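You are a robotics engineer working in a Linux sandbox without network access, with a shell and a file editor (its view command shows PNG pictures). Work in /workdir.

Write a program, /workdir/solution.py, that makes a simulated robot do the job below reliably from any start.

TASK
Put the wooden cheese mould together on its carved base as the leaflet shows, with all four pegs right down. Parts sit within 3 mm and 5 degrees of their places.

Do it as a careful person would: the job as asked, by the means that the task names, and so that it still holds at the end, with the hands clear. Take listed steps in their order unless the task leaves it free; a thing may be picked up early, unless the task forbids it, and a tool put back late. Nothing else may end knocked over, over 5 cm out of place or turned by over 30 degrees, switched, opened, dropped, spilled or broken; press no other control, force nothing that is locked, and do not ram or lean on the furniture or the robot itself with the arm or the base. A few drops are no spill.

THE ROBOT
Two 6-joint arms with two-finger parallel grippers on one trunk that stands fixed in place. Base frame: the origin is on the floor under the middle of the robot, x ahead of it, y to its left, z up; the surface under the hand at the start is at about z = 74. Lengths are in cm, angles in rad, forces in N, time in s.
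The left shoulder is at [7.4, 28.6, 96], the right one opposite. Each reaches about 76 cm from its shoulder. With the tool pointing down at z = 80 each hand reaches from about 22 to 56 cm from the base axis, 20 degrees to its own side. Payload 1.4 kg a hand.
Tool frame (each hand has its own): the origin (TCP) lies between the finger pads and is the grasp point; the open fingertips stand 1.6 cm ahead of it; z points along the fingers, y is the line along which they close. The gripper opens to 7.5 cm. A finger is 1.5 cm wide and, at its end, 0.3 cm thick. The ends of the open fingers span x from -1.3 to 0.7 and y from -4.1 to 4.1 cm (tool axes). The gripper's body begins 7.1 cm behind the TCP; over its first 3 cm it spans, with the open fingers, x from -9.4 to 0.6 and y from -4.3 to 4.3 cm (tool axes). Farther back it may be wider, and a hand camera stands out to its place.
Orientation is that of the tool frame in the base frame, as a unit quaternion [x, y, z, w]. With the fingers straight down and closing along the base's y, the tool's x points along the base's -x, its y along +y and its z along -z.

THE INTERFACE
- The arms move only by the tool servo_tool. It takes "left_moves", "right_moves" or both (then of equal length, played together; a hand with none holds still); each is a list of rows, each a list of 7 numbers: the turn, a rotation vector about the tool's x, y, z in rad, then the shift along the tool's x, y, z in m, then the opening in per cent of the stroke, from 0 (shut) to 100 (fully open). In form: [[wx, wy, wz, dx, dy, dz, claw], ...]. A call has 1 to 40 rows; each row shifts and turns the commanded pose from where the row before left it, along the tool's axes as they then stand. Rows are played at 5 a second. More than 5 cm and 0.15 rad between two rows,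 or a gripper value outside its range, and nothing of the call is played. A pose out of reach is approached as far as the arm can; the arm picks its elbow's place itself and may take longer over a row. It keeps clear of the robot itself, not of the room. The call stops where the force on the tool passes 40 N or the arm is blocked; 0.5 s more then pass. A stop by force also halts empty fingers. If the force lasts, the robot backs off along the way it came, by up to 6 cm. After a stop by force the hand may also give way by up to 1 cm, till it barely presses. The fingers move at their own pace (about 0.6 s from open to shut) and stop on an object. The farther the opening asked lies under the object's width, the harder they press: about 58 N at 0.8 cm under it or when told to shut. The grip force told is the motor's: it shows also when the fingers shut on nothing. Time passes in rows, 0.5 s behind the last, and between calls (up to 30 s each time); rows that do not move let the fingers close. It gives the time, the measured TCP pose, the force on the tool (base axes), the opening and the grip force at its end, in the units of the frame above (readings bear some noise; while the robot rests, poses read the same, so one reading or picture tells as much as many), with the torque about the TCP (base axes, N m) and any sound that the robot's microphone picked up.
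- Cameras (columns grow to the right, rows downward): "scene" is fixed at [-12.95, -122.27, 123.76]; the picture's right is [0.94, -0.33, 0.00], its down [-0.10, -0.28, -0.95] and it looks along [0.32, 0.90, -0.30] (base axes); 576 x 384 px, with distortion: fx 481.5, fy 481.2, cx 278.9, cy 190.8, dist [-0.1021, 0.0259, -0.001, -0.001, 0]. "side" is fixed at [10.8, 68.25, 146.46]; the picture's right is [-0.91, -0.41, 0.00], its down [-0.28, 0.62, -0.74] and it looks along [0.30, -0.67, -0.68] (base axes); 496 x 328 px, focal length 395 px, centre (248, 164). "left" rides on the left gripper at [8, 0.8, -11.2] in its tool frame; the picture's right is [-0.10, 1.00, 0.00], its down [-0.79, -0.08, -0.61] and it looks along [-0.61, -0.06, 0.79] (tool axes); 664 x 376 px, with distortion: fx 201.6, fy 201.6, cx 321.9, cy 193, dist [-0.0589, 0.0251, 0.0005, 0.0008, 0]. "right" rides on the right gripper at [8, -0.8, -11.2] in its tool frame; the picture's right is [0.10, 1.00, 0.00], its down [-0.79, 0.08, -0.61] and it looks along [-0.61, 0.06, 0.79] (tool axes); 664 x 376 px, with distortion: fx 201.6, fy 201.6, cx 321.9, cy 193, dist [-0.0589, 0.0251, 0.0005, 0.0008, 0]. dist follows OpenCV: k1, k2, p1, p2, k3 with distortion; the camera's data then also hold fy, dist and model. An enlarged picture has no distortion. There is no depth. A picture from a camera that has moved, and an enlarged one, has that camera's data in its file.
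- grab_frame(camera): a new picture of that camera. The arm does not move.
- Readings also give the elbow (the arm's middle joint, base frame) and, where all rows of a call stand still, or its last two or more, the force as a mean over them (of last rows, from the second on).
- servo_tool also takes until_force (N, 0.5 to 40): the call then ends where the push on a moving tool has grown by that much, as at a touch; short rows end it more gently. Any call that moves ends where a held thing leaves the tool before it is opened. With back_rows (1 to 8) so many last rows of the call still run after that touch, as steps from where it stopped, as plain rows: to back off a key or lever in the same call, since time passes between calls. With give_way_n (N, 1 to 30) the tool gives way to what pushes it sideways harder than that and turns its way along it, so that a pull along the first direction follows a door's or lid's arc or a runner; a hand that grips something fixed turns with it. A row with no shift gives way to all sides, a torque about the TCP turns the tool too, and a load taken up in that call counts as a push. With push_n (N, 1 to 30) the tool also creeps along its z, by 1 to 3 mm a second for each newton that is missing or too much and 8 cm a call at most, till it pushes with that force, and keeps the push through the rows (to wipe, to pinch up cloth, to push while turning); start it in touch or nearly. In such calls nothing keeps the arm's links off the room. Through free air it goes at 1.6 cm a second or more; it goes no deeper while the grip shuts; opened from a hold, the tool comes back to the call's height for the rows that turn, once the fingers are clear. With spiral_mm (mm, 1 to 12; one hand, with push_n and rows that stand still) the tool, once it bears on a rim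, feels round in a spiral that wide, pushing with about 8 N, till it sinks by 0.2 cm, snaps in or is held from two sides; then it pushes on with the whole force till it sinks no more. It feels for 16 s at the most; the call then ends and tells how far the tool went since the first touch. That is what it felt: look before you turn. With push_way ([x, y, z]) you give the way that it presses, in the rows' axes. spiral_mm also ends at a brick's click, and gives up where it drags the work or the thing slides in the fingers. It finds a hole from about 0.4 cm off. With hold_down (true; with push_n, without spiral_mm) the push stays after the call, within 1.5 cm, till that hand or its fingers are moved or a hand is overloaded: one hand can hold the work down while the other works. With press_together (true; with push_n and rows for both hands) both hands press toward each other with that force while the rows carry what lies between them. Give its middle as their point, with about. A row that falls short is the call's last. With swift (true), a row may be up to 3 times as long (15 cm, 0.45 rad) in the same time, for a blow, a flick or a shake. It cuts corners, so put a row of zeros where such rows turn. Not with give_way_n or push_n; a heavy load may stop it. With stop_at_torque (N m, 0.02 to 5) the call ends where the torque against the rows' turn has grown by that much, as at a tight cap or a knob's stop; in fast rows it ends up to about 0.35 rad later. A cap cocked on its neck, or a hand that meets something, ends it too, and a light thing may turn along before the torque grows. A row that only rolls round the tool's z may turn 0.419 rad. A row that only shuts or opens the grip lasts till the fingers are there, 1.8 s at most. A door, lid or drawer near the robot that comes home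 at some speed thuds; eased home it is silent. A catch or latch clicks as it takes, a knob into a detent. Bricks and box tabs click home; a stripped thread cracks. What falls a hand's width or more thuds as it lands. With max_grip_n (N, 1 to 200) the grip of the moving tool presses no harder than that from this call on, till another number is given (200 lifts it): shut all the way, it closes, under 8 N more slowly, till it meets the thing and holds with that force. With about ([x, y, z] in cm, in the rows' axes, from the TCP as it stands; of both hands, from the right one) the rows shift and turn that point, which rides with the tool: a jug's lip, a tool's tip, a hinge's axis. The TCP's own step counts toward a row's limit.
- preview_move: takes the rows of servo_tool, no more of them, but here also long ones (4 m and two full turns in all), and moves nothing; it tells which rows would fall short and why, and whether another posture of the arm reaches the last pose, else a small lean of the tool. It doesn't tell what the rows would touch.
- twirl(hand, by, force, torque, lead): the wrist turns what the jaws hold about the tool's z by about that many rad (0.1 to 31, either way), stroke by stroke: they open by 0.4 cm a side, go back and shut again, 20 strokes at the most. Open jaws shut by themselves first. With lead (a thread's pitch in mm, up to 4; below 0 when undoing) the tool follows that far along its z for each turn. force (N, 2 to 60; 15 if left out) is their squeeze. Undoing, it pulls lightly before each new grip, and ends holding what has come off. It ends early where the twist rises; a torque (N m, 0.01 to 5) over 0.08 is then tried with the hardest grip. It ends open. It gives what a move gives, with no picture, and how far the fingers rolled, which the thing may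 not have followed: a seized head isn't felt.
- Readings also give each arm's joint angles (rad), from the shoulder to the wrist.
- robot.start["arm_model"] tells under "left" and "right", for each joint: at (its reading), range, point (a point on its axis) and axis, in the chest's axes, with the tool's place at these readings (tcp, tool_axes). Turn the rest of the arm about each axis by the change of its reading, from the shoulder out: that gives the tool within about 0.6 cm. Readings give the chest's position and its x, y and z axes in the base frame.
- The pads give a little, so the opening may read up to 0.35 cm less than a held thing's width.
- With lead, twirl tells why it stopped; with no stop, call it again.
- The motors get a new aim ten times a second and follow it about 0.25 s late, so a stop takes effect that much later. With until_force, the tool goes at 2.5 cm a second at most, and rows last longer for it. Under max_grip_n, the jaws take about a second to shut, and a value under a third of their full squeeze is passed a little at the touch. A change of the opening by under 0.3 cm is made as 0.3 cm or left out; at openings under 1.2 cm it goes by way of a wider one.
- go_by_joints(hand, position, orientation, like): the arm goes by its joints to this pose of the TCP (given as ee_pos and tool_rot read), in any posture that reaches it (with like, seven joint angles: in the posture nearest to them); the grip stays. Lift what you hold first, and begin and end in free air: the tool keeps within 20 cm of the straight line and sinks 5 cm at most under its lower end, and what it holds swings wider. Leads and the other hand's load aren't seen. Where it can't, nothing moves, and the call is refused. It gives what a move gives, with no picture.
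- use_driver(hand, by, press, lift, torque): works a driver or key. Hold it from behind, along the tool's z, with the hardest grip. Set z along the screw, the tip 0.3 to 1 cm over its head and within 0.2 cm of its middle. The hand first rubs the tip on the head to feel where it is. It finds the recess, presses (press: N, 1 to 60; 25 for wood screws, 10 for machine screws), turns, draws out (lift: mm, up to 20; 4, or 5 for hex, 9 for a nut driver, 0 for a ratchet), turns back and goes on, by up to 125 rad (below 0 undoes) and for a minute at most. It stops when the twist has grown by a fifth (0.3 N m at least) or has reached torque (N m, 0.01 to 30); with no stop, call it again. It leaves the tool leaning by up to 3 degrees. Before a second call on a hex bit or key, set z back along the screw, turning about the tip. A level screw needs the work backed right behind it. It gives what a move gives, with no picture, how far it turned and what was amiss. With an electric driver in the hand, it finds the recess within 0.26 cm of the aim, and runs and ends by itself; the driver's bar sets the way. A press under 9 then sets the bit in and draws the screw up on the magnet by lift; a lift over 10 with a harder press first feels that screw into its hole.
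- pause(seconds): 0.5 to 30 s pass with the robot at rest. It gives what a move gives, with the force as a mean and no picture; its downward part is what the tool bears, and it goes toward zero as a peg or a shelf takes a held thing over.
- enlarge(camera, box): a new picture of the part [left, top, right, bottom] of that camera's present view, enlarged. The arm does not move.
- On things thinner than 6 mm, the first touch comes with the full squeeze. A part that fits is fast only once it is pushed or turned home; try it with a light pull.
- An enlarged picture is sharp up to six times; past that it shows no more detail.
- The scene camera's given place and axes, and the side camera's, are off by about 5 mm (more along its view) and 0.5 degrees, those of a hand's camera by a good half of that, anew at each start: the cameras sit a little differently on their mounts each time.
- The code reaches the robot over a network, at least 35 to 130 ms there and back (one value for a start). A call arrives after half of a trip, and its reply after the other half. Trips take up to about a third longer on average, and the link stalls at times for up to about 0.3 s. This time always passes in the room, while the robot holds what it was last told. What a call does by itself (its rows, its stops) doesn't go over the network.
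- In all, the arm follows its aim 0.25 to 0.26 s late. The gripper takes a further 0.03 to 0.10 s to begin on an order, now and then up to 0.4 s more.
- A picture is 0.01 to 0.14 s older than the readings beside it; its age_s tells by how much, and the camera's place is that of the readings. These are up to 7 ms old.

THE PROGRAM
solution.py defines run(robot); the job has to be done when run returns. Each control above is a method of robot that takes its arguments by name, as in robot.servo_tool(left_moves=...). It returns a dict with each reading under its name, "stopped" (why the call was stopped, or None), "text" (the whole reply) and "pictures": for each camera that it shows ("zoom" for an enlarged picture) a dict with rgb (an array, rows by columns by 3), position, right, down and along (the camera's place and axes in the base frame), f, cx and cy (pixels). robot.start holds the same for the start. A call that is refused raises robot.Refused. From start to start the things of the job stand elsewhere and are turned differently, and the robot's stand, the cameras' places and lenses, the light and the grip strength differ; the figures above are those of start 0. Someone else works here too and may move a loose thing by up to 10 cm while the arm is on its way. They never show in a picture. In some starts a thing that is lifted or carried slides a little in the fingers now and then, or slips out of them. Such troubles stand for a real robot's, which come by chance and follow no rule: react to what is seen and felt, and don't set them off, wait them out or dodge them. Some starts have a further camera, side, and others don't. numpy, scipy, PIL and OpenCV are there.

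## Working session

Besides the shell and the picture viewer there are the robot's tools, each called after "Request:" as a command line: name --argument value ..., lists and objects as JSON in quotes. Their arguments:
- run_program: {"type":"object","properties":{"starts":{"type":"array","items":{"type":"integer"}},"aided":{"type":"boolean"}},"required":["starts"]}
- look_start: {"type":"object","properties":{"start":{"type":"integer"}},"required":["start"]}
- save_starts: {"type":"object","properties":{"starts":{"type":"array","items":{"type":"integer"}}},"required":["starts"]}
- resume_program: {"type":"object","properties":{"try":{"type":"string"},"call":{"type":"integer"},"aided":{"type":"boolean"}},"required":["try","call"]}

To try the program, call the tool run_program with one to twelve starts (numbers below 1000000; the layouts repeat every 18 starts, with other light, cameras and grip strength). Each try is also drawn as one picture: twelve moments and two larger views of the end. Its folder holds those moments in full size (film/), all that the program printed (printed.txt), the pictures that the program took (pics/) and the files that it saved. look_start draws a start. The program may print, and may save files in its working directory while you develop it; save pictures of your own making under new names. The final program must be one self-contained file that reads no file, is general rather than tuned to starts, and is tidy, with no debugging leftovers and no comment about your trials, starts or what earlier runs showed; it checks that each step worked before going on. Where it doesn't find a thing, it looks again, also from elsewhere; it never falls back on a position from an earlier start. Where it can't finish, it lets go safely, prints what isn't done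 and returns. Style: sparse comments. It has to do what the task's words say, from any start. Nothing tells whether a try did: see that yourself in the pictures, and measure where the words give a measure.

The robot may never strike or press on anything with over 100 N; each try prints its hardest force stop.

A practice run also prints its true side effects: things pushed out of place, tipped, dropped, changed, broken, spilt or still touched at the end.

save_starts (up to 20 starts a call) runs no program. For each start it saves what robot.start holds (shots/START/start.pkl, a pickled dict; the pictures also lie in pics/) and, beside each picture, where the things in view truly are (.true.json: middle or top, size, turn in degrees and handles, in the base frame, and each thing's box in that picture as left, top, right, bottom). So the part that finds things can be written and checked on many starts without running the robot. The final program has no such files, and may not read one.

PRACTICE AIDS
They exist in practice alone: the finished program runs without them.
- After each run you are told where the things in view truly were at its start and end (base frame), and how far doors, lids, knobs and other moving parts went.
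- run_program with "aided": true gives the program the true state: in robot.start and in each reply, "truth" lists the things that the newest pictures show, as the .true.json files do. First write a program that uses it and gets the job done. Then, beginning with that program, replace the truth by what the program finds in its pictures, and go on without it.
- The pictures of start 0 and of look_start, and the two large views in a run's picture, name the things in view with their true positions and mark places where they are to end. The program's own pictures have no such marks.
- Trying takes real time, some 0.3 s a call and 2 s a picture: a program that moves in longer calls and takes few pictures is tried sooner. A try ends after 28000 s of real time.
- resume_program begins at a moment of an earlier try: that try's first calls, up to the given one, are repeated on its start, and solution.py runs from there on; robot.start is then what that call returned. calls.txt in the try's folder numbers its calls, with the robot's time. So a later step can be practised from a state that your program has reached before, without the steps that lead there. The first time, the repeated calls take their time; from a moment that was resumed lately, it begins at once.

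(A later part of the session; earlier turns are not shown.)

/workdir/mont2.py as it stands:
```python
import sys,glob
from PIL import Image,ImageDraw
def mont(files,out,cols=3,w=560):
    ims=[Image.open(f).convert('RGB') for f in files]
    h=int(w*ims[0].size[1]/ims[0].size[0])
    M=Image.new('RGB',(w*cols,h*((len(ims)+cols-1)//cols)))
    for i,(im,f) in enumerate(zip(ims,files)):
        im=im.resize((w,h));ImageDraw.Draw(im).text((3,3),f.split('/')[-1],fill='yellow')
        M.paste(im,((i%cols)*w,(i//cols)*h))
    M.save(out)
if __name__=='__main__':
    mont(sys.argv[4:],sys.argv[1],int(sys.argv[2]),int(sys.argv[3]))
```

```bash
cd /workdir && cat src/f_find.py src/g_plan.py
```

```text
# ---------------------------------------------------------------- finding things

ON_SIDE = shift(0, WALL_H / 2, THICK / 2) @ turn(x=np.pi / 2)
RESTS = {BASE: [np.eye(4)], BLOCK: [np.eye(4)], TENON: [np.eye(4), ON_SIDE], SLOTTED: [np.eye(4), ON_SIDE],
         PEG: [shift(-3.5, 0, 0.29) @ turn(y=84 * DEG)]}
# For the left hand: x, y, z, heading and tilt.
LOOKOUTS = [(41, 22, 100.5, 0, 7), (26, 22, 100.5, 0, 2), (38, 34, 99.5, -70, 0), (36, 6, 99, 0, 8), (36, 42, 100.5, 20, 5),
            (47, 12, 96, -20, 12), (27, 12, 97, -40, -4)]


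def shades(view):
    return np.dstack([tint(view.soft), np.log(view.soft.mean(2) + 12)])


def table_shade(view, C):
    uv = view.project(apply(inv(C), box(np.arange(28, 62, 2), np.arange(-50, 51, 2), (TABLE_Z,))))
    return np.median(sample(shades(view), uv[view.inside(uv)][None])[0], axis=0)


def colours(view, C, grey, hiders):
    """Each pixel's colour; BLACK where the hiders are."""
    shade = shades(view) - grey
    colour = np.linalg.norm(shade[:, :, None, :2] - TINT[:BLACK], axis=3).argmin(2)
    colour[(colour == PALE) & (shade[..., 2] < -0.55)] = GREY
    w, h = view.size // 4
    rays = view.rays(box(range(w), range(h), (0,))[:, :2] * 4 + 1.5)
    hidden = cast(rays, hiders, seen_from(C, hiders), 0.3)[1].reshape(w, h).T >= 0
    return np.where(cv2.resize(hidden.astype(np.uint8), colour.shape[::-1]), BLACK, colour)


def patches(colour, kinds):
    return cv2.morphologyEx(np.isin(colour, kinds).astype(np.uint8), cv2.MORPH_OPEN, np.ones((3, 3), np.uint8))


@functools.lru_cache(None)
def probes(shape):
    """Points spread over a shape's edges."""
    ends = np.vstack([s.pts[s.edges[:, :2]] for s in shape.solids])
    pts = np.vstack([ends[:, 0] + t * (ends[:, 1] - ends[:, 0]) for t in np.linspace(0, 1, 9)])
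    chosen = [pts[0]]
    for _ in range(40):
        chosen.append(pts[np.linalg.norm(pts[:, None] - chosen, axis=2).min(1).argmax()])
    return np.array(chosen)


def candidates(view, C, colour, spots, thing, rest):
    """Poses over the spots in which a thing that rests so would fill a patch of its colour, and their misfit."""
    shape = thing.shape
    mask = patches(colour, (PALE, BROWN) if shape is BLOCK else shape.colour)
    inward = cv2.distanceTransform(mask, cv2.DIST_L2, 3) - cv2.distanceTransform(1 - mask, cv2.DIST_L2, 3)
    hidden = patches(colour, (BLACK, PALE, BROWN) if shape is BASE else BLACK)

    def depths(pts):
        X = apply(inv(C), pts)
        uv = view.project(X)
        return sample(inward, uv) * X[..., 2] / view.f, (sample(hidden, uv) > 0) | ~view.inside(uv)

    pts = apply(rest, probes(shape))
    depth, unseen = depths(spots[:, None] + pts.mean(0))
    spots = spots[(depth[:, 0] > -0.5) | unseen[:, 0] & (shape is BASE)]
    if not len(spots):
        return
    yaws = yaw_of(thing.T) + np.arange(-90, 270 if shape is PEG else 90, 7.5) * DEG
    misfit = []
    for yaw in yaws:
        depth, unseen = depths(spots[:, None] + apply(turn(z=yaw), pts))
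        outside = np.where(unseen, 0.35, np.clip(-depth, 0, 1.5)).mean(1)
        rim = np.sort(np.where(unseen, 1.0, np.clip(depth, 0, 2)), axis=1)[:, :len(pts) // 2].mean(1)
        misfit.append(outside + 0.4 * rim)
    misfit, best = np.min(misfit, axis=0), np.argmin(misfit, axis=0)
    for _ in range(3):
        k = misfit.argmin()
        if misfit[k] < (0.5 if shape is BASE else 0.3):
            yield misfit[k], flat(*spots[k], yaws[best[k]]) @ rest
        misfit[np.linalg.norm(spots - spots[k], axis=1) < 7] = 9


class Finder(Bench):
    @contextlib.contextmanager
    def supposing(self, family, T):
        """Tries a lost family at T; it stays there if it is taken off the lost list meanwhile."""
        poses, move = [t.T for t in family], T @ inv(family[0].T)
        for t in family:
            t.T = move @ t.T
        self.things += family
        yield family[0]
        if family in self.lost:
            del self.things[-len(family):]
            for t, before in zip(family, poses):
                t.T = before

    def offers(self, arm, view, grey, spots):
        """Misfit, lost family and pose for the patches over these spots."""
        hiders = gripper_items(arm.mount, arm.gap) + [Item(t.shape, t.T) for t in self.things if t is not self.base]
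        colour = colours(view, arm.camera, grey, hiders)
        if self.base in self.things:
            spots = spots + BASE_H * UP * (distance(spots[:, None] + UP, [self.base]) < 0)[:, None]
        for family in {f[0].shape: f for f in self.lost}.values():
            free = np.ones(len(spots), bool)
            for t in self.things:
                if not t.on and t is not self.base and t is not arm.held and PEG not in (t.shape, family[0].shape):
                    free &= np.linalg.norm(spots[:, :2] - t.middle[:2], axis=1) > (10 if t.shape is family[0].shape else 4.5)
            for rest in RESTS[family[0].shape] if free.any() else ():
                for misfit, T in candidates(view, arm.camera, colour, spots[free], family[0], rest):
                    yield misfit, family, T

    def identify(self, arm, grey, pts):
        """Zooms in on these points, and tells whether a lost thing was found there."""
        view, near = arm.picture(around(pts, 3.5)), np.arange(-4, 4.1, 0.5)
        fits = []
        for _, family, T in list(self.offers(arm, view, grey, box(pts[:, 0].mean() + near, pts[:, 1].mean() + near, (TABLE_Z,)))):
            with self.supposing(family, T) as root:
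                fits.append((self.match(arm, view, next(self.guesses(arm, view, root, 2)), root, 3)[0], family, T))
        share, family, T = max(fits, key=lambda f: f[0], default=(0, None, None))
        if share > 0.65:
            with self.supposing(family, T) as root:
                if self.look(arm, view, root, 3, 0.8):
                    self.lost.remove(family)
                    return True
        return False

    def sees(self, arm, view, thing):
        return thing in self.things and view.inside(view.project(apply(inv(arm.camera), thing.pts))).mean() > 0.8

    def try_holes(self, arm, family, root, seats):
        """Looks whether a lost peg stands in one of these holes."""
        view, peg = self.close_up(arm, root, 4), family[0]
        for seat in seats:
            if family in self.lost and self.vacant(root, seat):
                peg.on, peg.seat = root, seat
                with self.supposing(family, root.T @ seat @ shift(z=1)):
                    if self.look(arm, view, root, 2) and peg.share > 0.75:
                        self.lost.remove(family)
                    else:
                        peg.on = None

    def search(self, arm):
        """Goes through the patches of wood in the hand's view, the likeliest first."""
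        view, tried, misses = arm.picture(), [], 0
        grey = table_shade(view, arm.camera)
        if self.sees(arm, view, self.base):
            self.look(arm, self.close_up(arm, self.base, 4), self.base, 4, 0.75)
        spots = box(np.arange(14, 70), np.arange(-60, 61), (TABLE_Z,))
        spots = spots[np.linalg.norm(spots[:, :2] - arm.camera[:2, 3], axis=1) < 36]
        while self.lost and misses < 3:
            offers = [(misfit - 0.25 * (family[0] is self.base), apply(T, family[0].shape.pts))
                      for misfit, family, T in self.offers(arm, view, grey, spots)]
            offers = [(misfit, pts) for misfit, pts in offers
                      if all(np.linalg.norm(apply(arm.T, p) - pts.mean(0)) > 5 for p in tried)]
            if not offers:
                break
            pts = min(offers, key=lambda offer: offer[0])[1]
            tried.append(apply(inv(arm.T), pts.mean(0)))
            misses += not self.identify(arm, grey, pts)
        for root, seats in ((self.block, BLOCK_SEATS), (self.base, SEATS[PEG])):
            for family in [f for f in self.lost if f[0].shape is PEG and self.sees(arm, view, root)]:
                self.try_holes(arm, family, root, seats)

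    def survey(self):
        """Finds anew everything that is not in a hand."""
        held = [arm.held for arm in self.arms if arm.held]
        self.lost += [self.family(t) for t in self.things if not t.on and t not in held]
        self.things = held
        for (x, y, z, heading, tilt), arm in itertools.product(LOOKOUTS, self.arms):
            if not self.lost and all(arm.calibrated for arm in self.arms):
                break
            with contextlib.suppress(Trouble):
                self.go(arm, flat(x, y * arm.side, z, heading * arm.side * DEG) @ DOWN @ turn(y=-tilt * DEG))
            if not arm.calibrated and not arm.held:
                self.calibrate(arm)
            self.search(arm)
        if self.lost:
            raise Trouble('not found: ' + ', '.join(family[0].name for family in self.lost))


# ---------------------------------------------------------------- planning

def holds(places, tilts):
    """Tool poses in a part's frame, and the risk in each."""
    ways = [(p, tilt) for p in places for tilt in tilts]
    return (np.array([shift(*p) @ DOWN @ turn(y=-tilt * DEG) @ shift(z=-0.7) for p, tilt in ways]),
            np.array([0.05 * p[0] ** 2 + 2 * (p[2] - places[0][2]) + ((tilt - 5) / 25) ** 2 for p, tilt in ways]))


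def spins(n):
    return np.array([turn(z=2 * np.pi * k / n) for k in range(n)])


TILTS = range(-20, 36, 5)
WALL_HOLDS = holds([(x, 0, z) for x in (-3, -1.5, 0, 1.5, 3) for z in (4.3, 5.1)], TILTS)
HOLDS = {TENON: WALL_HOLDS, SLOTTED: WALL_HOLDS, PEG: holds([(0, 0, 6.35)], TILTS),
         BASE: holds([(x, s * 7.07, DECK + 0.75) for x in (-3.6, 0, 3.6) for s in (-1, 1)], range(-5, 36, 5))}
SPINS = {TENON: spins(2), SLOTTED: spins(2), PEG: spins(24), BASE: spins(2)}
OPENING = {TENON: 3.2, SLOTTED: 3.2, PEG: 2.9, BASE: 2.0}
GRIPPED = {TENON: 1.55, SLOTTED: 1.55, PEG: 1.58, BASE: 0.68}
# A standing wall may be taken askew: it rights itself between the closing fingers.
SKEWS = np.array([0, -12, 12, -24, 24]) * DEG

SEATS = {TENON: [shift(0, s * SEAT, DECK) for s in (-1, 1)],
         SLOTTED: [flat(s * 5.8, 0, DECK, -s * np.pi / 2) for s in (-1, 1)],
         PEG: [shift(s * HOLE_X, u * SEAT, DECK + WALL_H - PEG_SHAFT) for s in (-1, 1) for u in (-1, 1)]}
APPROACH = {TENON: [shift(), shift(z=2.5)], SLOTTED: [shift(), shift(0, 4.8, 1)], PEG: [shift(z=0.5), shift(z=4.5)]}
HOPELESS = 40.0


def shortfall(room, enough, least):
    return 5 * (np.maximum(enough - room, 0) / (enough - least)) ** 2 + HOPELESS * (room < least)


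def reach_risk(side, tools):
    return shortfall(leeway(side, tools).min(0), 4.0, 0.8)


def crowd_risk(tools, gap, things):
    near = [t for t in things if np.linalg.norm(tools[..., :2, 3] - t.T[:2, 3], axis=-1).min() < 28]
    return shortfall(clearance(tools, gap, near).min(0), 1.0, 0.2)


def stand_risk(tools, gap):
    if tools[..., 0, 3].min() > 33:
        return 0.0
    return shortfall(clearance(tools, gap, ROBOT).min(0), 2.6, 0.0)


@functools.lru_cache(None)
def seat_ways(shape, k):
    """Tool poses (step, spin, hold) in the base's frame for filling a seat, and their risk amid the other parts."""
    seat = SEATS[shape][k]
    tools = (seat @ np.array(APPROACH[shape]))[:, None, None] @ SPINS[shape][:, None] @ HOLDS[shape][0]
    stages = list(SEATS)[:list(SEATS).index(shape) + 1]
    others = [Thing(kind, T) for kind in stages for T in SEATS[kind] if T is not seat]
    risk = crowd_risk(tools, OPENING[shape], others) + HOLDS[shape][1]
    if shape is PEG:
        outward = np.sign(seat[0, 3]) * ((tools[1] @ shift(8, 0, -11.2))[..., 0, 3] - seat[0, 3])
        risk = risk + np.interp(outward, (-3, 0), (2.5, 0)) + (np.minimum(TILTS, 0) / 8) ** 2
    return tools, risk


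def put_risk(side, base, shape, k, things):
    tools, risk = seat_ways(shape, k)
    tools = base @ tools
    risk = risk + reach_risk(side, tools) + stand_risk(tools, OPENING[shape])
    return risk + crowd_risk(tools, OPENING[shape], things) if things else risk


def pick_ways(side, part, things):
    """Poses in which the fingers may meet the part, and the risk (way, hold) in each."""
    skews = SKEWS[:1] if part.shape in (PEG, BASE) else SKEWS
    poses = np.array([part.T @ shift(z=5) @ turn(x=a) @ shift(z=-5) @ S for a in skews for S in SPINS[part.shape]])
    tools = np.array([poses, poses @ shift(z=3)])[:, :, None] @ HOLDS[part.shape][0]
    gap = OPENING[part.shape]
    risk = reach_risk(side, tools) + stand_risk(tools, gap) + crowd_risk(tools, gap, [t for t in things if t is not part])
    return poses, risk + np.repeat(6 * np.abs(skews), len(SPINS[part.shape]))[:, None]


def matchings(risk):
    """The least total risk of giving each part (row) a seat (column), and that choice of seats."""
    rows = range(len(risk))
    return min((sum(risk[i][k] for i, k in zip(rows, order)), order) for order in itertools.permutations(range(len(risk[0])), len(risk)))


def vantage(base):
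    """The side and tool pose for a slanting view across the tenon walls, which shows heights apart from shifts."""
    ways = list(itertools.product((0, 180), range(-45, 46, 15), (8, 16, 24), (25, 29)))
    sight = shift(8, 0, -11.2) @ turn(y=-22 * DEG)
    tools = np.array([base.T @ flat(0, 0, 5, (90 + half + off) * DEG) @ DOWN @ turn(y=-tilt * DEG) @ turn(y=-22 * DEG)
                      @ shift(z=-reach) @ inv(sight) for half, off, tilt, reach in ways])
    plain = np.array([(off / 25) ** 2 + ((tilt - 24) / 12) ** 2 + reach / 10 for _, off, tilt, reach in ways])
    risk = np.array([plain + reach_risk(side, tools[None]) + stand_risk(tools[None], 7.5) for side in (1, -1)])
    side, k = np.unravel_index(risk.argmin(), risk.shape)
    return (1, -1)[side], tools[k]


def footprint(thing):
    (x0, y0, _), (x1, y1, _) = thing.shape.pts.min(0), thing.shape.pts.max(0)
    t = np.linspace(0, 1, 13)
    xs, ys = x0 + t * (x1 - x0), y0 + t * (y1 - y0)
    return apply(thing.T, np.vstack([box(xs, (y0, y1), (1,)), box((x0, x1), ys, (1,))]))


def better_place(things, base):
    """Where to draw the base so that the arms reach every seat: (its poses on the way, side, hold), or None to leave it."""
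    loose = [t for t in things if t is not base]
    picks = {side: {t: pick_ways(side, t, things)[1].min(0) for t in loose if t.shape in SEATS} for side in (1, -1)}

    def job_risk(T):
        total = 0.0
        for shape, seats in SEATS.items():
            puts = {side: [put_risk(side, T, shape, k, ()).min(0) for k in range(len(seats))] for side in picks}
            total += matchings([[min((picks[side][t] + puts[side][k]).min() for side in picks) for k in range(len(seats))]
                                for t in loose if t.shape is shape])[0]
        return total

    def route(move, haste):
        """Poses on the way; with haste the turn comes before the shift."""
        return [moved(base.T, np.r_[move[:2] * s ** haste, 0, 0, 0, move[2] * (1 - (1 - s) ** haste)]) for s in np.arange(1, 9) / 8]

    rims = np.vstack([footprint(t) for t in loose if not t.on])
    grabs = {side: pick_ways(side, base, things)[1] + HOLDS[BASE][1] for side in picks}
    best, choice = job_risk(base.T) - 6, None
    moves = box(np.arange(-15, 2, 1.5), np.arange(-12, 13, 2), np.arange(-72, 73, 12) * DEG)
    efforts = 0.3 * np.hypot(moves[:, 0], moves[:, 1]) + 3 * np.abs(moves[:, 2])
    for effort, move in zip(np.sort(efforts), moves[np.argsort(efforts)]):
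        if effort + 4 > best:
            break
        room, path = max(((distance(rims, [Thing(BASE, T) for T in path]), path) for path in (route(move, 1), route(move, 2.5))),
                         key=lambda way: way[0])
        if room < 0.5 or apply(path[-1], BASE.pts)[:, 0].min() < max(rims[:, 0].min(), 23):
            continue
        risk = effort + 2 * max(2.5 - room, 0) + job_risk(path[-1])
        if risk < best:
            tools = np.array(path[1::2])[:, None, None] @ SPINS[BASE][:, None] @ HOLDS[BASE][0]
            crowd = crowd_risk(tools, OPENING[BASE], loose) + stand_risk(tools, OPENING[BASE])
            for side, grab in grabs.items():
                both = risk + 0.5 * (grab + crowd + reach_risk(side, tools))
                if both.min() < best:
                    spin, hold = np.unravel_index(both.argmin(), both.shape)
                    best, choice = both.min(), (path, side, SPINS[BASE][spin] @ HOLDS[BASE][0][hold])
    return choice
```

```bash
cd /workdir && cat src/h_job.py src/i_run.py
```

```text
# ---------------------------------------------------------------- the job

class Job(Finder):
    def stray(self, arm):
        """The held part's pose in the seat it is meant for."""
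        return inv(self.base.T @ arm.seat) @ arm.load

    def aim(self, arm, T):
        """The tool pose that holds the part at T in the seat it is meant for."""
        return self.base.T @ arm.seat @ T @ inv(arm.grip)

    def grasp(self, arm, part, way, hold):
        """Closes the fingers on a part; `way` is the pose, in its own frame, in which they are to meet it."""
        def goal(up):
            return part.T @ way @ shift(z=up) @ hold

        anchor, fine = part.on or part, 0.13 if part.shape is PEG else 0.22
        if abs(arm.gap - OPENING[part.shape]) > 0.2:
            arm.set_claw(OPENING[part.shape])
        self.go(arm, goal(6))
        self.see(arm, anchor, 2.2)
        hover = 2.2 if part.shape in (PEG, BASE) else 3.2
        arm.slide(goal(hover), pace=1.0)
        self.see(arm, anchor)
        arm.settle(goal(hover), (0, 0, 1), (0.3, 0.25, 0.4, 0.035, 0.035, 0.035), goal(0), tries=5)
        arm.slide(goal(0), pace=0.8)
        arm.settle(goal(0), (0, 0, 1), (1.2 * fine, fine, fine, 0.025, 0.03, 0.025), goal(0), tries=5)
        miss = inv(arm.T) @ goal(0)
        arm.set_claw(0)
        if not GRIPPED[part.shape] - 0.35 < arm.gap < GRIPPED[part.shape] + 0.35:
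            raise Trouble(f'the {arm.name} hand missed the {part.name}')
        if part.on is self.base:
            self.see(arm, self.base)
            arm.grip, arm.slack, arm.seat = inv(arm.T) @ part.T @ way, FIRM, part.seat @ way
        else:
            arm.grip, arm.slack, arm.seat = twist(np.r_[miss[:3, 3], rotv(miss)] * (1, 0, 1, 0, 1, 0)) @ inv(hold), LOOSE, None
        arm.held, part.on, part.T = part, None, arm.load

    def let_go(self, arm, seated):
        part, arm.held = arm.held, None
        part.T, part.on, part.seat = arm.load, self.base if seated else None, arm.seat
        if seated and part.shape is PEG:
            part.seat = shift(*(inv(self.base.T) @ self.peg_place(arm, HOLE_X, WALL_H - PEG_SHAFT))[:3, 3])
            part.T = pose(self.base.T[:3, :3], part.T[:3, 3])
        arm.set_claw(OPENING[part.shape])
        arm.slide(shift(z=4) @ arm.T, pace=0.8)

    def draw_base(self, path, side, hold):
        """Pinches a rail of the base and slides it along the path."""
        arm, base = self.arms[side < 0], self.base
        moves = [offset(base.T, T) for T in path]
        self.grasp(arm, base, np.eye(4), hold)
        goals = [moved(shift(z=0.1) @ base.T, move) for move in moves]
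        arm.slide(*(goals @ inv(arm.grip)), pace=1.0)
        aim = goals[-1]
        for _ in range(3):
            miss = offset(arm.load, goals[-1]) * (1, 1, 0, 0, 0, 1)
            if np.linalg.norm(miss) > 0.6 or abs(miss[5]) > 0.05:
                aim = moved(aim, miss)
                arm.slide(aim @ inv(arm.grip), pace=0.6)
        arm.relax()
        self.let_go(arm, False)
        base.T = flat(*base.T[:2, 3], TABLE_Z, yaw_of(base.T))
        self.see(arm, base, 1.5)

    def land(self, arm, height):
        """Lowers the held part till it stands on something that is about so high."""
        arm.sink(arm.load[2, 3] - height + 0.3)
        for _ in range(4):
            before = arm.load[2, 3]
            arm.press(shift(z=-0.3) @ arm.T, 3)
            if before - arm.load[2, 3] < 0.3:
                break
        arm.relax()

    def gauge(self, arm, height, region=None):
        """The held part stands this high on the base: that tells how far off it is along the line of sight.
        A wall is first let settle flat between the fingers."""
        wall = arm.held.shape is not PEG
        if wall:
            arm.set_claw(THICK + 0.7)
            arm.set_claw(0)
        arm.slack = FIRM
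        view = self.see(arm, self.base, 0.6, region)
        T = arm.load @ turn(y=wall * np.arcsin(arm.load[2, 0]))
        sight = (T - arm.camera)[:3, 3]
        arm.grip = inv(arm.T) @ shift(*sight / sight[2] * (self.base.T[2, 3] + height - T[2, 3])) @ T
        arm.slack = ON_EDGE if wall else ON_TIP
        self.look(arm, view, self.base)
        arm.slack = FIRM

    def put_tenon(self, arm):
        """Leaning a little, the wall is drawn across the groove till its lower edge catches in it."""
        base, inward = self.base, 2.8 * np.sign(inv(arm.seat)[1, 3])

        def goal(across, up, lean=4 * DEG):
            return self.aim(arm, shift(0, across, up) @ turn(x=lean))

        def height():
            return self.stray(arm)[2, 3]

        self.go(arm, goal(inward, 4.8, 0))
        self.see(arm, base, 2.2)
        for attempt, start in enumerate((0.15, 0.25, 0.1, 0.35, 0.0)):
            if attempt == 2 or arm.slack == LOOSE:
                arm.rise(1.3 - height())
                arm.slide(goal(inward, 1.8, 0), pace=0.8)
                self.see(arm, base)
                arm.settle(goal(inward, 0.6, 0), arm.grip[:3, 3], (0.25, 0.4, 0.3, 0.02, 0.03, 0.03), base.T, 0.8)
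                self.land(arm, TABLE_Z + BASE_H)
                self.gauge(arm, BASE_H)
            arm.rise(1.3 - height())
            arm.slide(goal(start, 1.2), pace=0.8)
            self.see(arm, base)
            arm.settle(goal(start, 0.6), arm.grip[:3, 3], (0.15, 0.08, 0.25, 0.015, 0.015, 0.008), base.T, 0.35)
            arm.sink(height() - 0.35)
            for across in (-0.3, -0.7, -1.1, -1.6):
                if height() > 0.3:
                    arm.slide(goal(across, -0.05), pace=0.25)
            arm.relax()
            self.see(arm, base)
            if height() < 0.4:
                arm.slide(goal(0, -0.1, 0), pace=0.3)
                arm.press(goal(0, 0, 0), 4)
                arm.relax()
                self.see(arm, base)
                if height() < 0.2:
                    return
        raise Trouble('a tenon wall does not go into its groove')

    def right_tenon(self, arm):
        """Works a wall that has ridden up back into its groove, and slides it to the middle."""
        if max(apply(self.stray(arm), ((-5, 0, 0), (5, 0, 0)))[:, 2]) > 0.2:
            for across in (0.5, -0.5, 0):
                arm.slide(self.aim(arm, shift(0, across, -0.1)), pace=0.25, force=-3 * UP)
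        for _ in range(3):
            arm.relax()
            self.see(arm, self.base)
            if abs(self.stray(arm)[0, 3]) > 0.15:
                arm.settle(self.aim(arm, np.eye(4)), arm.grip[:3, 3], (0.1, 0.3, 0.3, 0.03, 0.02, 0.03), self.base.T, tries=3, free=False)
            else:
                break

    def outward(self, arm):
        """The held slotted wall's seat in the world, with its y away from the base's middle."""
        return self.base.T @ min(SEATS[SLOTTED], key=lambda T: np.linalg.norm((T - arm.seat)[:3, 3]))

    def tips(self, arm):
        """The ends of the tenons that the held slotted wall passes over."""
        ends = np.array([apply(inv(self.outward(arm)) @ t.T, ((-9, 0, 3), (9, 0, 3))) for t in self.all(TENON, self.base)])
        return ends[range(2), ends[..., 1].argmax(1)]

    def before_tenons(self, arm, along, out, up=0.0):
        return shift(*self.outward(arm)[:3, :3] @ (along, out, up)) @ self.aim(arm, np.eye(4))

    def put_slotted(self, arm):
        """Sets the wall down on the base, before the tenons, and pushes it over them."""
        def goal(out, up):
            tips = self.tips(arm)
            return self.before_tenons(arm, tips[:, 0].mean(), tips[:, 1].max() + THICK / 2 + out, up)

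        self.go(arm, goal(1.8, 5.8))
        self.see(arm, self.base, 2.2)
        arm.slide(goal(1.2, 3), goal(0.8, 1.0), pace=0.6)
        self.see(arm, self.base)
        arm.settle(goal(0.5, 0), apply(arm.grip, (0, 0, 3)), (0.1, 0.15, 0.2, 0.02, 0.015, 0.012), self.outward(arm), 0.5)
        self.land(arm, TABLE_Z + DECK)
        self.see(arm, self.base)
        self.gauge(arm, DECK)
        self.push_home(arm)

    def push_home(self, arm):
        """Slides the held wall along the base, over the tenons and up to their shoulders."""
        def slots():
            return apply(inv(self.outward(arm)) @ arm.load, ((-SEAT, 0, 3), (SEAT, 0, 3)))

        def goal(out):
            return self.before_tenons(arm, 0.7 * self.tips(arm)[:, 0].mean(), out)

        def push(out, force):
            arm.slide(goal(out), pace=0.3, force=-force * self.outward(arm)[:3, 1] - 1.5 * UP)

        def lack():
            """How far the wall has still to go till it is over the ends of both tenons."""
            return slots()[:, 1].max() - THICK / 2 - self.tips(arm)[:, 1].min() + 0.55

        for attempt in range(7):
            if lack() < 0:
                break
            for _ in range(3):
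                aim = goal(slots()[:, 1].mean()), apply(arm.grip, (0, 0, 3)), (0.08, 0.25, 0.3, 0.03, 0.02, 0.02), self.outward(arm)
                if arm.settle(*aim, tries=0):
                    break
                arm.settle(*aim, tries=3, free=False)
                self.see(arm, self.base)
            if slots()[:, 2].max() > 3.07 or attempt:
                self.gauge(arm, DECK)
            before, drag = self.tips(arm)[:, 1], 0.8
            for _ in range(4):
                out = slots()[:, 1].mean() - min(lack() + 0.15, 1.2)
                push(out, drag)
                self.see(arm, self.base)
                drag += np.clip(slots()[:, 1].mean() - out, -0.3, 0.8)
                if lack() < 0 or (before - self.tips(arm)[:, 1]).max() > 0.25:
                    break
        else:
            raise Trouble('a slotted wall does not go over the tenons')
        for force in (1.3, 2, 3, 4, 5.5):
            push(-0.1, force)
            arm.relax()
            self.see(arm, self.base)
            if slots()[:, 1].max() < 0.06:
                break

    def peg_place(self, arm, along=HOLE_X, height=TENON_TOP):
        """The held peg's pose with its tip on a point of the tenon wall in which its hole is."""
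        seat = self.base.T @ arm.seat
        wall = min(self.all(TENON, self.base), key=lambda t: np.linalg.norm((t.T - seat)[:3, 3]))
        spot = apply(wall.T, (np.sign((inv(wall.T) @ seat)[0, 3]) * along, 0, height))
        return flat(*spot[:2], TABLE_Z + DECK + height, yaw_of(seat))

    def peg_miss(self, arm):
        """How far the held peg's tip is beside its hole, and above the hole's mouth."""
        miss = (arm.load - self.peg_place(arm))[:3, 3]
        return np.hypot(*miss[:2]), miss[2]

    def corner(self, arm):
        return apply(self.peg_place(arm), box((-3, 3), (-3, 3), (-2, 2)))

    def put_peg(self, arm):
        base = self.base

        def goal(along, height):
            return self.peg_place(arm, along, height) @ inv(arm.grip)

        def rise(height):
            arm.rise(TABLE_Z + DECK + height - arm.load[2, 3])

        def look():
            self.see(arm, base, 0.5, self.corner(arm))
            return self.peg_miss(arm)

        def gauge():
            rise(WALL_H + 1.2)
            arm.slide(goal(3.8, WALL_H + 1.5), pace=0.6)
            arm.slack = LOOSE
            look()
            arm.settle(goal(3.8, WALL_H), arm.grip[:3, 3], (0.25, 0.2, 0.3, 0.025, 0.025, 0.1), base.T, 0.8)
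            self.land(arm, TABLE_Z + DECK + WALL_H)
            self.gauge(arm, DECK + WALL_H, self.corner(arm))

        def descend():
            """Down past the slotted wall, wide of it."""
            rise(WALL_H + 1.1)
            arm.slide(goal(HOLE_X + 0.4, WALL_H + 1), pace=0.6)
            arm.settle(goal(HOLE_X + 0.4, WALL_H + 0.8), arm.grip[:3, 3], (0.25, 0.3, 0.5, 0.03, 0.03, 0.1), base.T, tries=3)
            arm.slide(goal(HOLE_X + 0.4, TENON_TOP + 0.8), pace=0.5)

        def enter():
            for _ in range(4):
                if look()[1] > 1.6:
                    return False
                aim = goal(HOLE_X, TENON_TOP), arm.grip[:3, 3], (0.08, 0.08, 0.15, 0.025, 0.025, 0.1), base.T, 0.4
                if arm.settle(*aim, tries=0):
                    break
                arm.settle(*aim, tries=5)
            arm.sink(self.peg_miss(arm)[1] + 0.8)
            arm.press(shift(z=-0.3) @ arm.T, 4)
            for force in (7, 12):
                arm.press(shift(z=-0.3) @ arm.T, force)
                arm.relax()
                aside, over = look()
                if not -0.45 < over < -0.22:
                    break
            return over < -0.33 and aside < 0.4

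        self.go(arm, goal(3.8, WALL_H + 3.5))
        self.see(arm, base, 2.2)
        for attempt in range(8):
            if attempt % 2 == 0 or arm.slack == LOOSE:
                gauge()
            if self.peg_miss(arm)[1] > 1.5:
                descend()
            if enter():
                return self.drive(arm)
            rise(TENON_TOP + 1)
        raise Trouble('a peg does not find its hole')

    def drive(self, arm):
        """Presses the held peg down its hole, no harder than it needs."""
        def left():
            return self.stray(arm)[2, 3]

        force, last = 10, left()
        while force < 33:
            before = left()
            arm.press(self.peg_place(arm, HOLE_X, WALL_H - PEG_SHAFT + max(before - 0.6, 0)) @ inv(arm.grip), force)
            if left() < -0.012 * force or before - left() < 0.3 or self.peg_miss(arm)[0] > 0.7:
                arm.relax()
                self.see(arm, self.base, 0.5, self.corner(arm))
                if self.peg_miss(arm)[0] > 0.5:
                    raise Trouble('a peg has left its hole')
                tips = apply(arm.T, gripper_points(arm.gap))[:, 2].min() - (TABLE_Z + DECK + WALL_H)
                if left() < 0.1 or last - 0.06 < left() and (left() < 0.25 or tips < 0.12):
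                    break
                last = left()
            force += 4 * (before - left() < 0.8)
        arm.relax()

    def put(self, arm):
        {TENON: self.put_tenon, SLOTTED: self.put_slotted, PEG: self.put_peg}[arm.held.shape](arm)
        self.let_go(arm, True)

    def free_seats(self, shape):
        return [k for k, seat in enumerate(SEATS[shape]) if self.vacant(self.base, seat)]

    def fill(self, shape, free):
        """Takes one loose part of this shape to one of the free seats; the hardest of the moves first."""
        base = self.base
        parts = [t for t in self.all(shape) if t.on is not base]
        options = {}
        for part, arm in itertools.product(parts, self.arms):
            poses, pick = pick_ways(arm.side, part, self.things)
            others = [t for t in self.things if base not in (t, t.on) and t is not part]
            for k in free:
                put = put_risk(arm.side, base.T, shape, k, others)
                risk = pick.min(0) + put.min(0)
                h = risk.argmin()
                options.setdefault((part, k), []).append(
                    (risk[h], arm, inv(part.T) @ poses[pick[:, h].argmin()], HOLDS[shape][0][h], SPINS[shape][put[:, h].argmin()]))
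        best = {key: min(ways, key=lambda way: way[0]) for key, ways in options.items()}
        order = matchings([[best[part, k][0] for k in free] for part in parts])[1]
        part, k = max(((part, free[i]) for part, i in zip(parts, order)),
                      key=lambda key: (distance(key[0].pts, [base]) < 1, best[key][0]))
        self.move(part, SEATS[shape][k], *best[part, k])

    def move(self, part, seat, risk, arm, way, hold, spin):
        self.grasp(arm, part, way, hold)
        arm.seat, part.mends = seat @ spin, 0
        arm.slide(shift(z=3.5) @ arm.T, pace=0.6)
        self.put(arm)

    def fault(self, part):
        """How far a seated part is off, as a multiple of what is let pass."""
        T = inv(self.base.T @ part.seat) @ part.T
        if part.shape is PEG:
            return T[2, 3] / 0.16
        ends = apply(T, ((-5, 0, 0), (5, 0, 0)))
        if part.shape is SLOTTED:
            out = ends[:, 1] * -np.sign(inv(part.seat)[1, 3])
            return max(out.mean() / 0.15, out.max() / 0.24)
        return max(ends[:, 2].max() / 0.3, abs(T[0, 3]) / 0.4 * bool(self.free_seats(SLOTTED)))

    def inspect(self):
        """The seated parts that are off their places, in the order of building."""
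        side, goal = vantage(self.base)
        arm = self.arms[side < 0]
        self.go(arm, goal)
        self.look(arm, self.see(arm, self.base, 2.2), self.base, play=ASKEW)
        seated = [t for shape in SEATS for t in self.all(shape, self.base)]
        for part in seated:
            if part.share < 0.3:
                part.on = None
                raise Trouble(f'a {part.name} is not in its place')
        return [t for t in seated if self.fault(t) > (1, 1, 1.4, 1.8)[min(t.mends, 3)]]

    def mend(self, part):
        part.mends += 1
        ways, (tools, risk) = SPINS[part.shape], HOLDS[part.shape]
        risk = risk + np.array([pick_ways(arm.side, part, self.things)[1][:len(ways)] for arm in self.arms])
        a, k, h = np.unravel_index(risk.argmin(), risk.shape)
        arm = self.arms[a]
        self.grasp(arm, part, ways[k], shift(z=0.35 * (part.shape is PEG)) @ tools[h])
        {TENON: self.right_tenon, SLOTTED: self.push_home, PEG: self.drive}[part.shape](arm)
        self.let_go(arm, True)

    def build(self):
        """Goes on from whatever state the mould is in; gives the parts that stay off their places."""
        for arm in self.arms:
            if arm.held:
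                self.put(arm)
        if not self.all(TENON, self.base) and (move := better_place(self.things, self.base)):
            self.draw_base(*move)
        while True:
            faults = self.inspect() if self.all(TENON, self.base) else []
            open_shapes = [shape for shape in SEATS if self.free_seats(shape)]
            if mendable := [t for t in faults if t.mends < 5]:
                self.mend(mendable[0])
            elif open_shapes:
                self.fill(open_shapes[0], self.free_seats(open_shapes[0]))
            else:
                return faults

    def engaged(self, arm):
        """Whether the held part is so far in its seat that it must not be lifted."""
        if arm.seat is None or arm.held.mends:
            return arm.seat is not None
        x, y, z = self.stray(arm)[:3, 3]
        if arm.held.shape is PEG:
            return z < 2.5 and np.hypot(x, y) < 1
        return z < 0.35 and np.hypot(x, y) < 5

    def back_off(self, arm):
        """Brings a hand up from the work; it keeps a part that has no footing."""
        with contextlib.suppress(Trouble):
            arm.relax()
        if arm.held and (arm.held is self.base or self.engaged(arm)):
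            self.let_go(arm, arm.held is not self.base)
        elif not arm.held and not arm.claw:
            arm.set_claw(arm.gap + 1.6)
        if arm.T[2, 3] < 90:
            arm.slide(shift(z=5) @ arm.T, pace=0.8)

    def work(self):
        """Gives what is left undone."""
        undone = []
        for _ in range(10):
            try:
                self.survey()
                return [f'a {part.name} is not right in its place' for part in self.build()]
            except Trouble as trouble:
                undone = [str(trouble)]
                print('Starting over from what is there:', trouble)
            for arm in self.arms:
                with contextlib.suppress(Trouble):
                    self.back_off(arm)
        return undone + [f'{len(free)} x {NAMES[shape]} not put in' for shape in SEATS if (free := self.free_seats(shape))]


def run(robot):
    job = Job(robot)
    undone = job.work()
    for arm in job.arms:
        with contextlib.suppress(Trouble):
            job.park(arm)
    print('Not done: ' + '; '.join(undone) if undone else 'The mould is put together.')
```

```bash
cd /workdir && cat exp/devlog.py exp/e12.py lg.sh ed.py; W=170 ./lg.sh 038_start26 335 356 'cat' | head -90
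```

```text
import pickle,time,builtins,traceback,copy,base64
np.set_printoptions(precision=2,suppress=True,linewidth=200,floatmode='fixed')
LOG=open('log.txt','w')
class S: ident=0;n=0;calls=0;t=0;pic=0;truth=None;last=None;call0=0
def log(*a): print(f'[{S.calls} {S.t:.0f}s]',*a,file=LOG,flush=True)
def six(T): return np.r_[T[:3,3],rotv(T)/DEG]
def six_flat(T):
    y=yaw_of(T);return np.r_[T[:3,3],rotv(turn(z=-y)@T)[:2]/DEG,y/DEG]
def draw(view,C,items):
    im=view.rgb.copy()
    X,own,uv,n,kind,step,dark,w=outline(view,items,seen_from(C,items))
    if len(X)<1: return im
    off,suit=edge_candidates(view,uv,n,kind,step,dark,4)
    good=(suit*(np.abs(off)<1.6)).max(1)>0.15
    for p,g in zip(uv,good): cv2.circle(im,tuple(np.round(p*8).astype(int)),7,(0,255,0) if g else (255,0,255),-1,cv2.LINE_AA,3)
    return im
class Spy:
    def __init__(s,robot): s._r=robot;s.start=robot.start;s.Refused=robot.Refused
    def __getattr__(s,k):
        f=getattr(s._r,k)
        def g(**kw):
            r=f(**kw);S.calls+=1;S.t=r.get('t',S.t);S.reply=r
            if r.get('truth'): S.truth=r['truth'];S.all.update({(t['name'],tuple(t['centre'])):t for t in r['truth']})
            if r.get('stopped'): log('STOPPED',r['stopped'],'|',r['text'][:300].replace('\n',' '))
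            elif 'out of reach' in r.get('text',''): log('SHORT',[l for l in r['text'].splitlines() if 'reach' in l])
            elif 'sound' in r.get('text','') or 'hear' in r.get('text',''): log('TEXT',[l for l in r['text'].splitlines() if 'sound' in l or 'hear' in l])
            return r
        return g
def wrapm(cls,name,after=None,before=None):
    if not hasattr(cls,name): return
    f=getattr(cls,name)
    def g(self,*a,**k):
        if before: before(self,*a,**k)
        r=f(self,*a,**k)
        if after: after(self,r,*a,**k)
        return r
    setattr(cls,name,g)
def dump(job):
    al=sum(job.lost,job.things);ix={t:i for i,t in enumerate(al)}
    return dict(things=[(t.name,t.T,ix.get(t.on),t.seat,t.mends) for t in al],lost=[[ix[t] for t in f] for f in job.lost],n=len(job.things),calls=S.calls,
        arms=[{**{k:copy.deepcopy(v) for k,v in vars(a).items() if k not in ('robot','lens','held')},'held':ix.get(a.held)} for a in job.arms])
def restore(job,st):
    sh={v:k for k,v in NAMES.items()}
    al=[Thing(sh[n],T,None,seat) for n,T,on,seat,m in st['things']]
    for t,(n,T,on,seat,m) in zip(al,st['things']): t.on=None if on is None else al[on];t.mends=m
    job.things=al[:st['n']];job.lost=[[al[i] for i in f] for f in st['lost']]
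    job.base,job.block=[next(t for t in al if t.shape is s) for s in (BASE,BLOCK)]
    for a,d in zip(job.arms,st['arms']):
        vars(a).update(d);a.held=None if d['held'] is None else al[d['held']]
STATES=open('states.pkl','wb')
def keep(job,tag): pickle.dump((tag,dump(job)),STATES);STATES.flush()
def before_look(self,arm,view,anchor,*a,**k):
    S.ident=0;S.last=None;keep(self,('look',arm.name,self.things.index(anchor),a,'play' in k))
def after_match(self,r,arm,view,C,anchor,*a):
    if S.ident: log('      try',anchor.name,'lying' if anchor.T[2,2]<.5 else '','%.2f'%r[0],six_flat(anchor.T)[[0,1,5]])
    if S.last is None or r[0]>S.last[0]: S.last=(*r,view)
wrapm(Bench,'match',after_match)
def true_rel(anchor):
    tr=[t for t in S.truth or [] if t['name'] in SH]
    b=[t for t in tr if SH[t['name']] is anchor.shape]
    if not b: return []
    B=tpose(min(b,key=lambda t:np.linalg.norm(t['centre'][:2]-anchor.T[:2,3])))
    if abs(wrap(yaw_of(B)-yaw_of(anchor.T)))>1.57: B=B@turn(z=np.pi)
    return [(SH[t['name']],apply(inv(B),t['centre']),t['tilt']) for t in tr]
def after_look(self,r,arm,view,anchor,*a,**k):
    share,C,items,view=S.last;S.pic+=1
    im=draw(view,C,items);cv2.putText(im,f'call {S.calls}',(5,370),0,.5,(255,255,0))
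    cv2.imwrite(f'fit{S.calls:03d}.jpg',im[...,::-1],[1,88])
    e=arm.error
    log('look',arm.name,anchor.name,'%.2f'%share,six_flat(anchor.T)[[0,1,5]],'err',e[2:3],e[3:5]/DEG,'f',int(view.f),'' if r else 'FAILED','ASKEW' if 'play' in k else '')
    tr=true_rel(anchor)
    for t in self.things:
        if t is arm.held or (t.on is anchor and anchor.shape is BASE):
            T=inv(anchor.T)@t.T;mid=apply(T,(0,0,t.shape.pts[:,2].max()/2))
            c=[p for s,p,_ in tr if s is t.shape]
            d=min(c,key=lambda p:np.linalg.norm(p-mid))-mid if c else ''
            log('      ','HELD' if t is arm.held else '    ',t.name[:5],'%.2f'%t.share,six_flat(T),'true-est',d,*(('grip',six(inv(arm.grip))[:3]) if t is arm.held else ()))
wrapm(Bench,'look',after_look,before_look)
wrapm(Bench,'calibrate',lambda self,r,arm:log('cal',arm.name,arm.mount[:3,3]))
def bs(self,*a,**k): S.n=S.calls
def af(self,r,goal,point=(0,0,0),*a,**k):
    if S.calls>S.n: m=offset(self.T@shift(*point),goal@shift(*point));log('   settle',r,S.calls-S.n,m[:3],m[3:]/DEG)
wrapm(Arm,'settle',af,bs)
def asl(self,r,*g,**k): m=offset(self.T,g[-1]);log('   slide miss',m[:3],m[3:]/DEG,'F',S.reply[self.name+'_force'])
wrapm(Arm,'slide',asl)
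def bsk(self,*d): S.T0=self.T
wrapm(Arm,'sink',lambda self,r,d:log('   sink %.2f'%d,offset(S.T0,self.T)[:3],'F',S.reply[self.name+'_force']),bsk)
wrapm(Arm,'press',lambda self,r,g,f:log('   press',f,'moved',offset(S.T0@self.grip,self.load)[:3],'F',S.reply[self.name+'_force']),bsk)
wrapm(Arm,'set_claw',lambda self,r,w,**k:log('   claw',w,self.gap))
def bmove(self,part,seat,risk,arm,way,hold,spin):
    keep(self,('move',));log('MOVE',part.name,part.T[:2,3],'seat',seat[:2,3],'risk %.1f'%risk,arm.name,'skew %.0f'%(np.arccos(min(way[2,2],1))/DEG),'hold',hold[:3,3],'tilt %.0f'%(np.arcsin(hold[0,2])/DEG),'yaw %.0f'%(yaw_of(self.base.T@seat@spin)/DEG))
wrapm(Job,'move',None,bmove)
wrapm(Job,'draw_base',None,lambda self,path,side,hold:log('DRAW',offset(self.base.T,path[-1]),side,six(hold)))
for _n in ('put_tenon','put_slotted','put_peg','push_home','let_go','gauge','drive','right_tenon','inspect','survey','search','back_off'):
    wrapm(Job,_n,None,lambda self,*a,_n=_n,**k:(keep(self,(_n,)),log('>>',_n)))
def tpose(t):
    return flat(t['centre'][0],t['centre'][1],t['foot_top_z'][0],(t['yaw']+(90 if t['name']=='slotted wall' else 0))*DEG)
SH={'carved mould base':BASE,'tenon wall':TENON,'slotted wall':SLOTTED,'mould peg':PEG,'peg block':BLOCK}
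def bid(self,arm,grey,pts): S.ident=1;log('identify',pts.mean(0));keep(self,('identify',arm.name,grey,pts))
def aid(self,r,*a): S.ident=0
wrapm(Job,'identify',aid,bid)
def asur(self,r):
    tr=[t for t in S.all.values() if t['name'] in SH]
    for t in self.things:
        c=[u for u in tr if SH[u['name']] is t.shape]
        if not t.on and c:
            u=min(c,key=lambda u:np.linalg.norm(u['centre']-t.middle));log('FOUND',t.name,t.middle,'true-est',u['centre']-t.middle,'yaw %.0f'%(wrap(yaw_of(tpose(u))-yaw_of(t.T),np.pi)/DEG))
    S.all={}
wrapm(Job,'survey',asur)
wrapm(Job,'mend',None,lambda self,p:(keep(self,('mend',)),log('MEND',p.name,p.seat[:2,3],'%.2f'%self.fault(p)),S.notes.append('mend '+p.name[:5])))
wrapm(Job,'inspect',lambda self,r:log('faults',[t.name[0]+'%.1f'%self.fault(t) for t in self.things if t.on is self.base]))
_ti=Trouble.__init__
def ti(self,*a): _ti(self,*a);log('TROUBLE',*a)
Trouble.__init__=ti
S.all={};S.notes=[]
def fresh_start(robot):
    pics={};tr={}
    for c in ('scene','left','right'):
        r=robot.grab_frame(camera=c);pics.update(r['pictures'])
        for t in r.get('truth') or []: tr[(t['name'],tuple(t['centre']))]=t
    st=dict(robot.pause(seconds=0.5));st['pictures']=pics;st['truth']=list(tr.values())
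    robot.start=st
def verdict(job):
    tr={}
    for c in ('scene','left','right'):
        for t in job.robot.grab_frame(camera=c).get('truth') or []: tr[(t['name'],tuple(t['centre']))]=t
    S.truth=list(tr.values());o=[]
    for s,p,tilt in true_rel(job.base):
        if s in SEATS: o.append('%s%.2f'%(NAMES[s][0],min(np.linalg.norm(apply(T,(0,0,s.pts[:,2].max()/2))-p) for T in SEATS[s])))
    return ' '.join(sorted(o))
def run(robot):
    job=Job(Spy(robot))
    undone=job.work()
    for arm in job.arms:
        with contextlib.suppress(Trouble): job.park(arm)
    print(undone,S.notes,S.calls,verdict(job))
#!/bin/bash
# lg.sh run from to [grep -v pattern]
awk -v a=$2 -v b=$3 '{n=substr($1,2)+0; if(n>=a&&n<=b) print}' runs/$1/log.txt | grep -v "${4:-zzzz}" | sed -E 's/^\[([0-9]+) [0-9]+s\]/\1/; s/ +/ /g; s/\[ /[/g; s/true-est/d/; s/-0\.00/0/g; s/0\.00/0/g' | cut -c1-${W:-135}
def sub(f,a,b,n=1):
    f='/workdir/'+f;s=open(f).read();assert s.count(a)>=1,(f,a);open(f,'w').write(s.replace(a,b) if n==0 else s.replace(a,b,n))
def cut(f,a,b,new=''):
    f='/workdir/'+f;s=open(f).read();i=s.index(a);j=s.index(b,i) if b else len(s);open(f,'w').write(s[:i]+new+s[j:])
335 slide miss [0.04 -0.04 -0.02] [0.18 0.22 0.18] F [0.3, -0.9, -0.2]
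336 look left base 0.86 [37.45 8.00 4.34] err [0.03] [-1.78 -3.92] f 587 
336 tenon 0.88 [-0.03 -5.82 1.40 -0.23 -0.05 -0.01] d [-0.08 -0.02 0]
336 slott 0.95 [5.82 0.06 1.39 0 -0.05 -90.48] d [-0.07 0.03 0.01]
336 tenon 0.91 [0.05 5.70 1.40 -0.86 0.13 0.57] d [-0.04 0.09 0]
336 peg nan [-7.23 -5.90 2.30 0.23 0.50 0] d [-0.05 0.04 0]
336 peg 0.81 [7.17 -5.83 2.17 -0.08 -0.34 0] d [-0.02 0.05 0.03]
336 HELD peg 0.91 [7.71 5.76 6.46 0.06 -0.31 -135.33] d [-0.08 -0.05 -0.06] grip [-0.14 0 7.09]
336 slott 0.85 [-5.97 -0.08 1.40 -0.17 -0.01 88.92] d [0.13 -0.01 0]
340 settle True 4 [-0.16 0.02 -0.33] [0.58 -0.75 -3.20]
341 look left base 0.88 [37.47 7.97 4.40] err [-0.06] [-1.77 -3.85] f 587 
341 tenon 0.92 [-0.03 -5.81 1.40 -0.23 0.01 0.04] d [-0.08 -0.02 0]
341 slott 0.95 [5.82 0.07 1.39 -0.12 -0.10 -90.49] d [-0.08 0.03 0.01]
341 tenon 0.91 [0.05 5.68 1.40 -1.15 0.18 0.61] d [-0.05 0.09 0]
341 peg nan [-7.23 -5.90 2.30 0.23 0.50 0] d [-0.05 0.04 0]
341 peg 0.91 [7.18 -5.83 2.16 -0.12 -0.29 0] d [-0.02 0.04 0.04]
341 HELD peg 0.70 [7.40 5.82 5.74 -0.29 -0.93 -131.86] d [-0.10 0.01 -0.04] grip [-0.14 0 7.09]
341 slott 0.81 [-5.95 -0.08 1.40 -0.21 0.02 88.87] d [0.12 -0.01 0]
342 settle True 1 [-0.13 0.07 -0.33] [0.77 -0.76 -3.17]
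343 look left base 0.88 [37.46 7.98 4.44] err [-0.07] [-1.78 -3.83] f 582 
343 tenon 0.93 [-0.03 -5.82 1.40 -0.24 0.04 0.05] d [-0.08 -0.02 0]
343 slott 0.95 [5.82 0.07 1.39 -0.11 -0.10 -90.52] d [-0.08 0.03 0.01]
343 tenon 0.91 [0.05 5.68 1.39 -1.17 0.18 0.59] d [-0.05 0.08 0.01]
343 peg nan [-7.23 -5.90 2.30 0.23 0.50 0] d [-0.05 0.04 0]
343 peg 0.92 [7.17 -5.82 2.16 -0.14 -0.31 0] d [-0.01 0.04 0.04]
343 HELD peg 0.70 [7.39 5.75 5.82 -0.12 -1.10 -131.86] d [-0.10 -0.03 -0.02] grip [-0.14 0 7.09]
343 slott 0.84 [-5.95 -0.08 1.40 -0.14 0.04 88.95] d [0.11 -0.01 0]
344 sink 1.12 [-0.09 0.05 -0.66] F [0.3, -0.1, 1.8]
345 press 4 moved [-0.02 -0.07 -0.32] F [0.3, -1.4, 4.4]
346 press 7 moved [0 -0.07 -0.46] F [0.5, 0.4, 6.6]
348 look left base 0.89 [37.49 7.89 4.34] err [-0.14] [-2.04 -4.30] f 596 
348 tenon 0.96 [-0.05 -5.82 1.39 -0.35 -0.02 0.10] d [-0.06 -0.02 0.01]
348 slott 0.99 [5.82 0.07 1.37 -1.00 -0.46 -90.52] d [-0.03 0 0.03]
348 tenon 0.88 [0.09 5.69 1.41 -1.18 0.67 0.83] d [-0.12 0.08 0.09]
348 peg nan [-7.23 -5.90 2.30 0.23 0.50 0] d [-0.05 0.04 0]
348 peg nan [7.17 -5.82 2.16 -0.14 -0.31 0] d [-0.01 0.04 0.04]
348 HELD peg 0.39 [7.29 5.85 4.35 0.05 -1.24 -131.81] d [-0.09 -0.03 0.25] grip [-0.14 0 7.09]
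348 slott 0.84 [-6.08 -0.07 1.40 0.01 -0.20 88.48] d [0.24 -0.01 0.10]
349 look left base 0.82 [37.61 7.97 4.39] err [0.01] [-1.37 -4.51] f 285 
349 tenon 0.95 [-0.12 -5.82 1.41 -0.06 -0.09 0.09] d [0.02 0 -0.01]
349 slott 0.91 [5.76 0.08 1.39 -0.49 -0.15 -90.50] d [0.05 0 0.01]
349 tenon 0.93 [0.03 5.75 1.41 -0.45 0.25 0.47] d [-0.04 0.06 0.09]
349 peg nan [-7.23 -5.90 2.30 0.23 0.50 0] d [-0.05 0.04 0]
349 peg 0.90 [7.14 -5.82 2.20 -0.23 -1.13 0] d [0.06 0.03 0]
349 HELD peg 0.91 [6.98 5.61 5.32 -0.13 -7.97 -131.87] d [-0.06 -0.09 -0.69] grip [0.33 0.01 6.28]
349 slott 0.58 [-6.08 -0.07 1.40 0.01 -0.20 88.48] d [0.24 -0.01 0.10]
350 sink -1.58 [0.17 -0.10 1.01] F [0.0, -0.4, -2.0]
351 sink -2.67 [-0.42 -0.03 1.55] F [2.0, -1.3, -0.9]
352 sink -1.62 [-0.30 0.02 0.66] F [1.2, -0.9, -1.8]
353 slide miss [-0.72 -0.03 0.42] [-0.01 1.29 -0.09] F [1.8, -0.2, -1.9]
354 look left base 0.64 [37.69 8.10 3.83] err [0.01] [-1.25 -4.55] f 502 
354 tenon 0.33 [-0.12 -5.82 1.41 -0.06 -0.09 0.09] d [-0.78 0.08 0.99]
354 slott 0.39 [5.76 0.08 1.39 -0.49 -0.15 -90.50] d [-1.33 0.25 2.31]
354 tenon 0.65 [-2.26 5.69 1.46 3.35 -0.09 0.56] d [0.36 0.32 1.44]
354 peg nan [-7.23 -5.90 2.30 0.23 0.50 0] d [-0.98 -0.16 -0.20]
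354 peg 0.23 [7.14 -5.82 2.20 -0.23 -1.13 0] d [-1.11 0.35 2.10]
354 HELD peg 0.82 [4.50 5.63 8.42 0.85 0.11 -134.37] d [0.18 0.19 -0.72] grip [0.28 -0.01 6.35]
354 slott 0.47 [-6.08 -0.07 1.40 0.01 -0.20 88.48] d [-1.28 -0.16 0.10]
```

```bash
cd /workdir && python3 mont2.py v/m.jpg 2 800 runs/038_start26/fit336.jpg runs/038_start26/fit341.jpg runs/038_start26/fit348.jpg runs/038_start26/fit349.jpg
```

```text
(no output)
```

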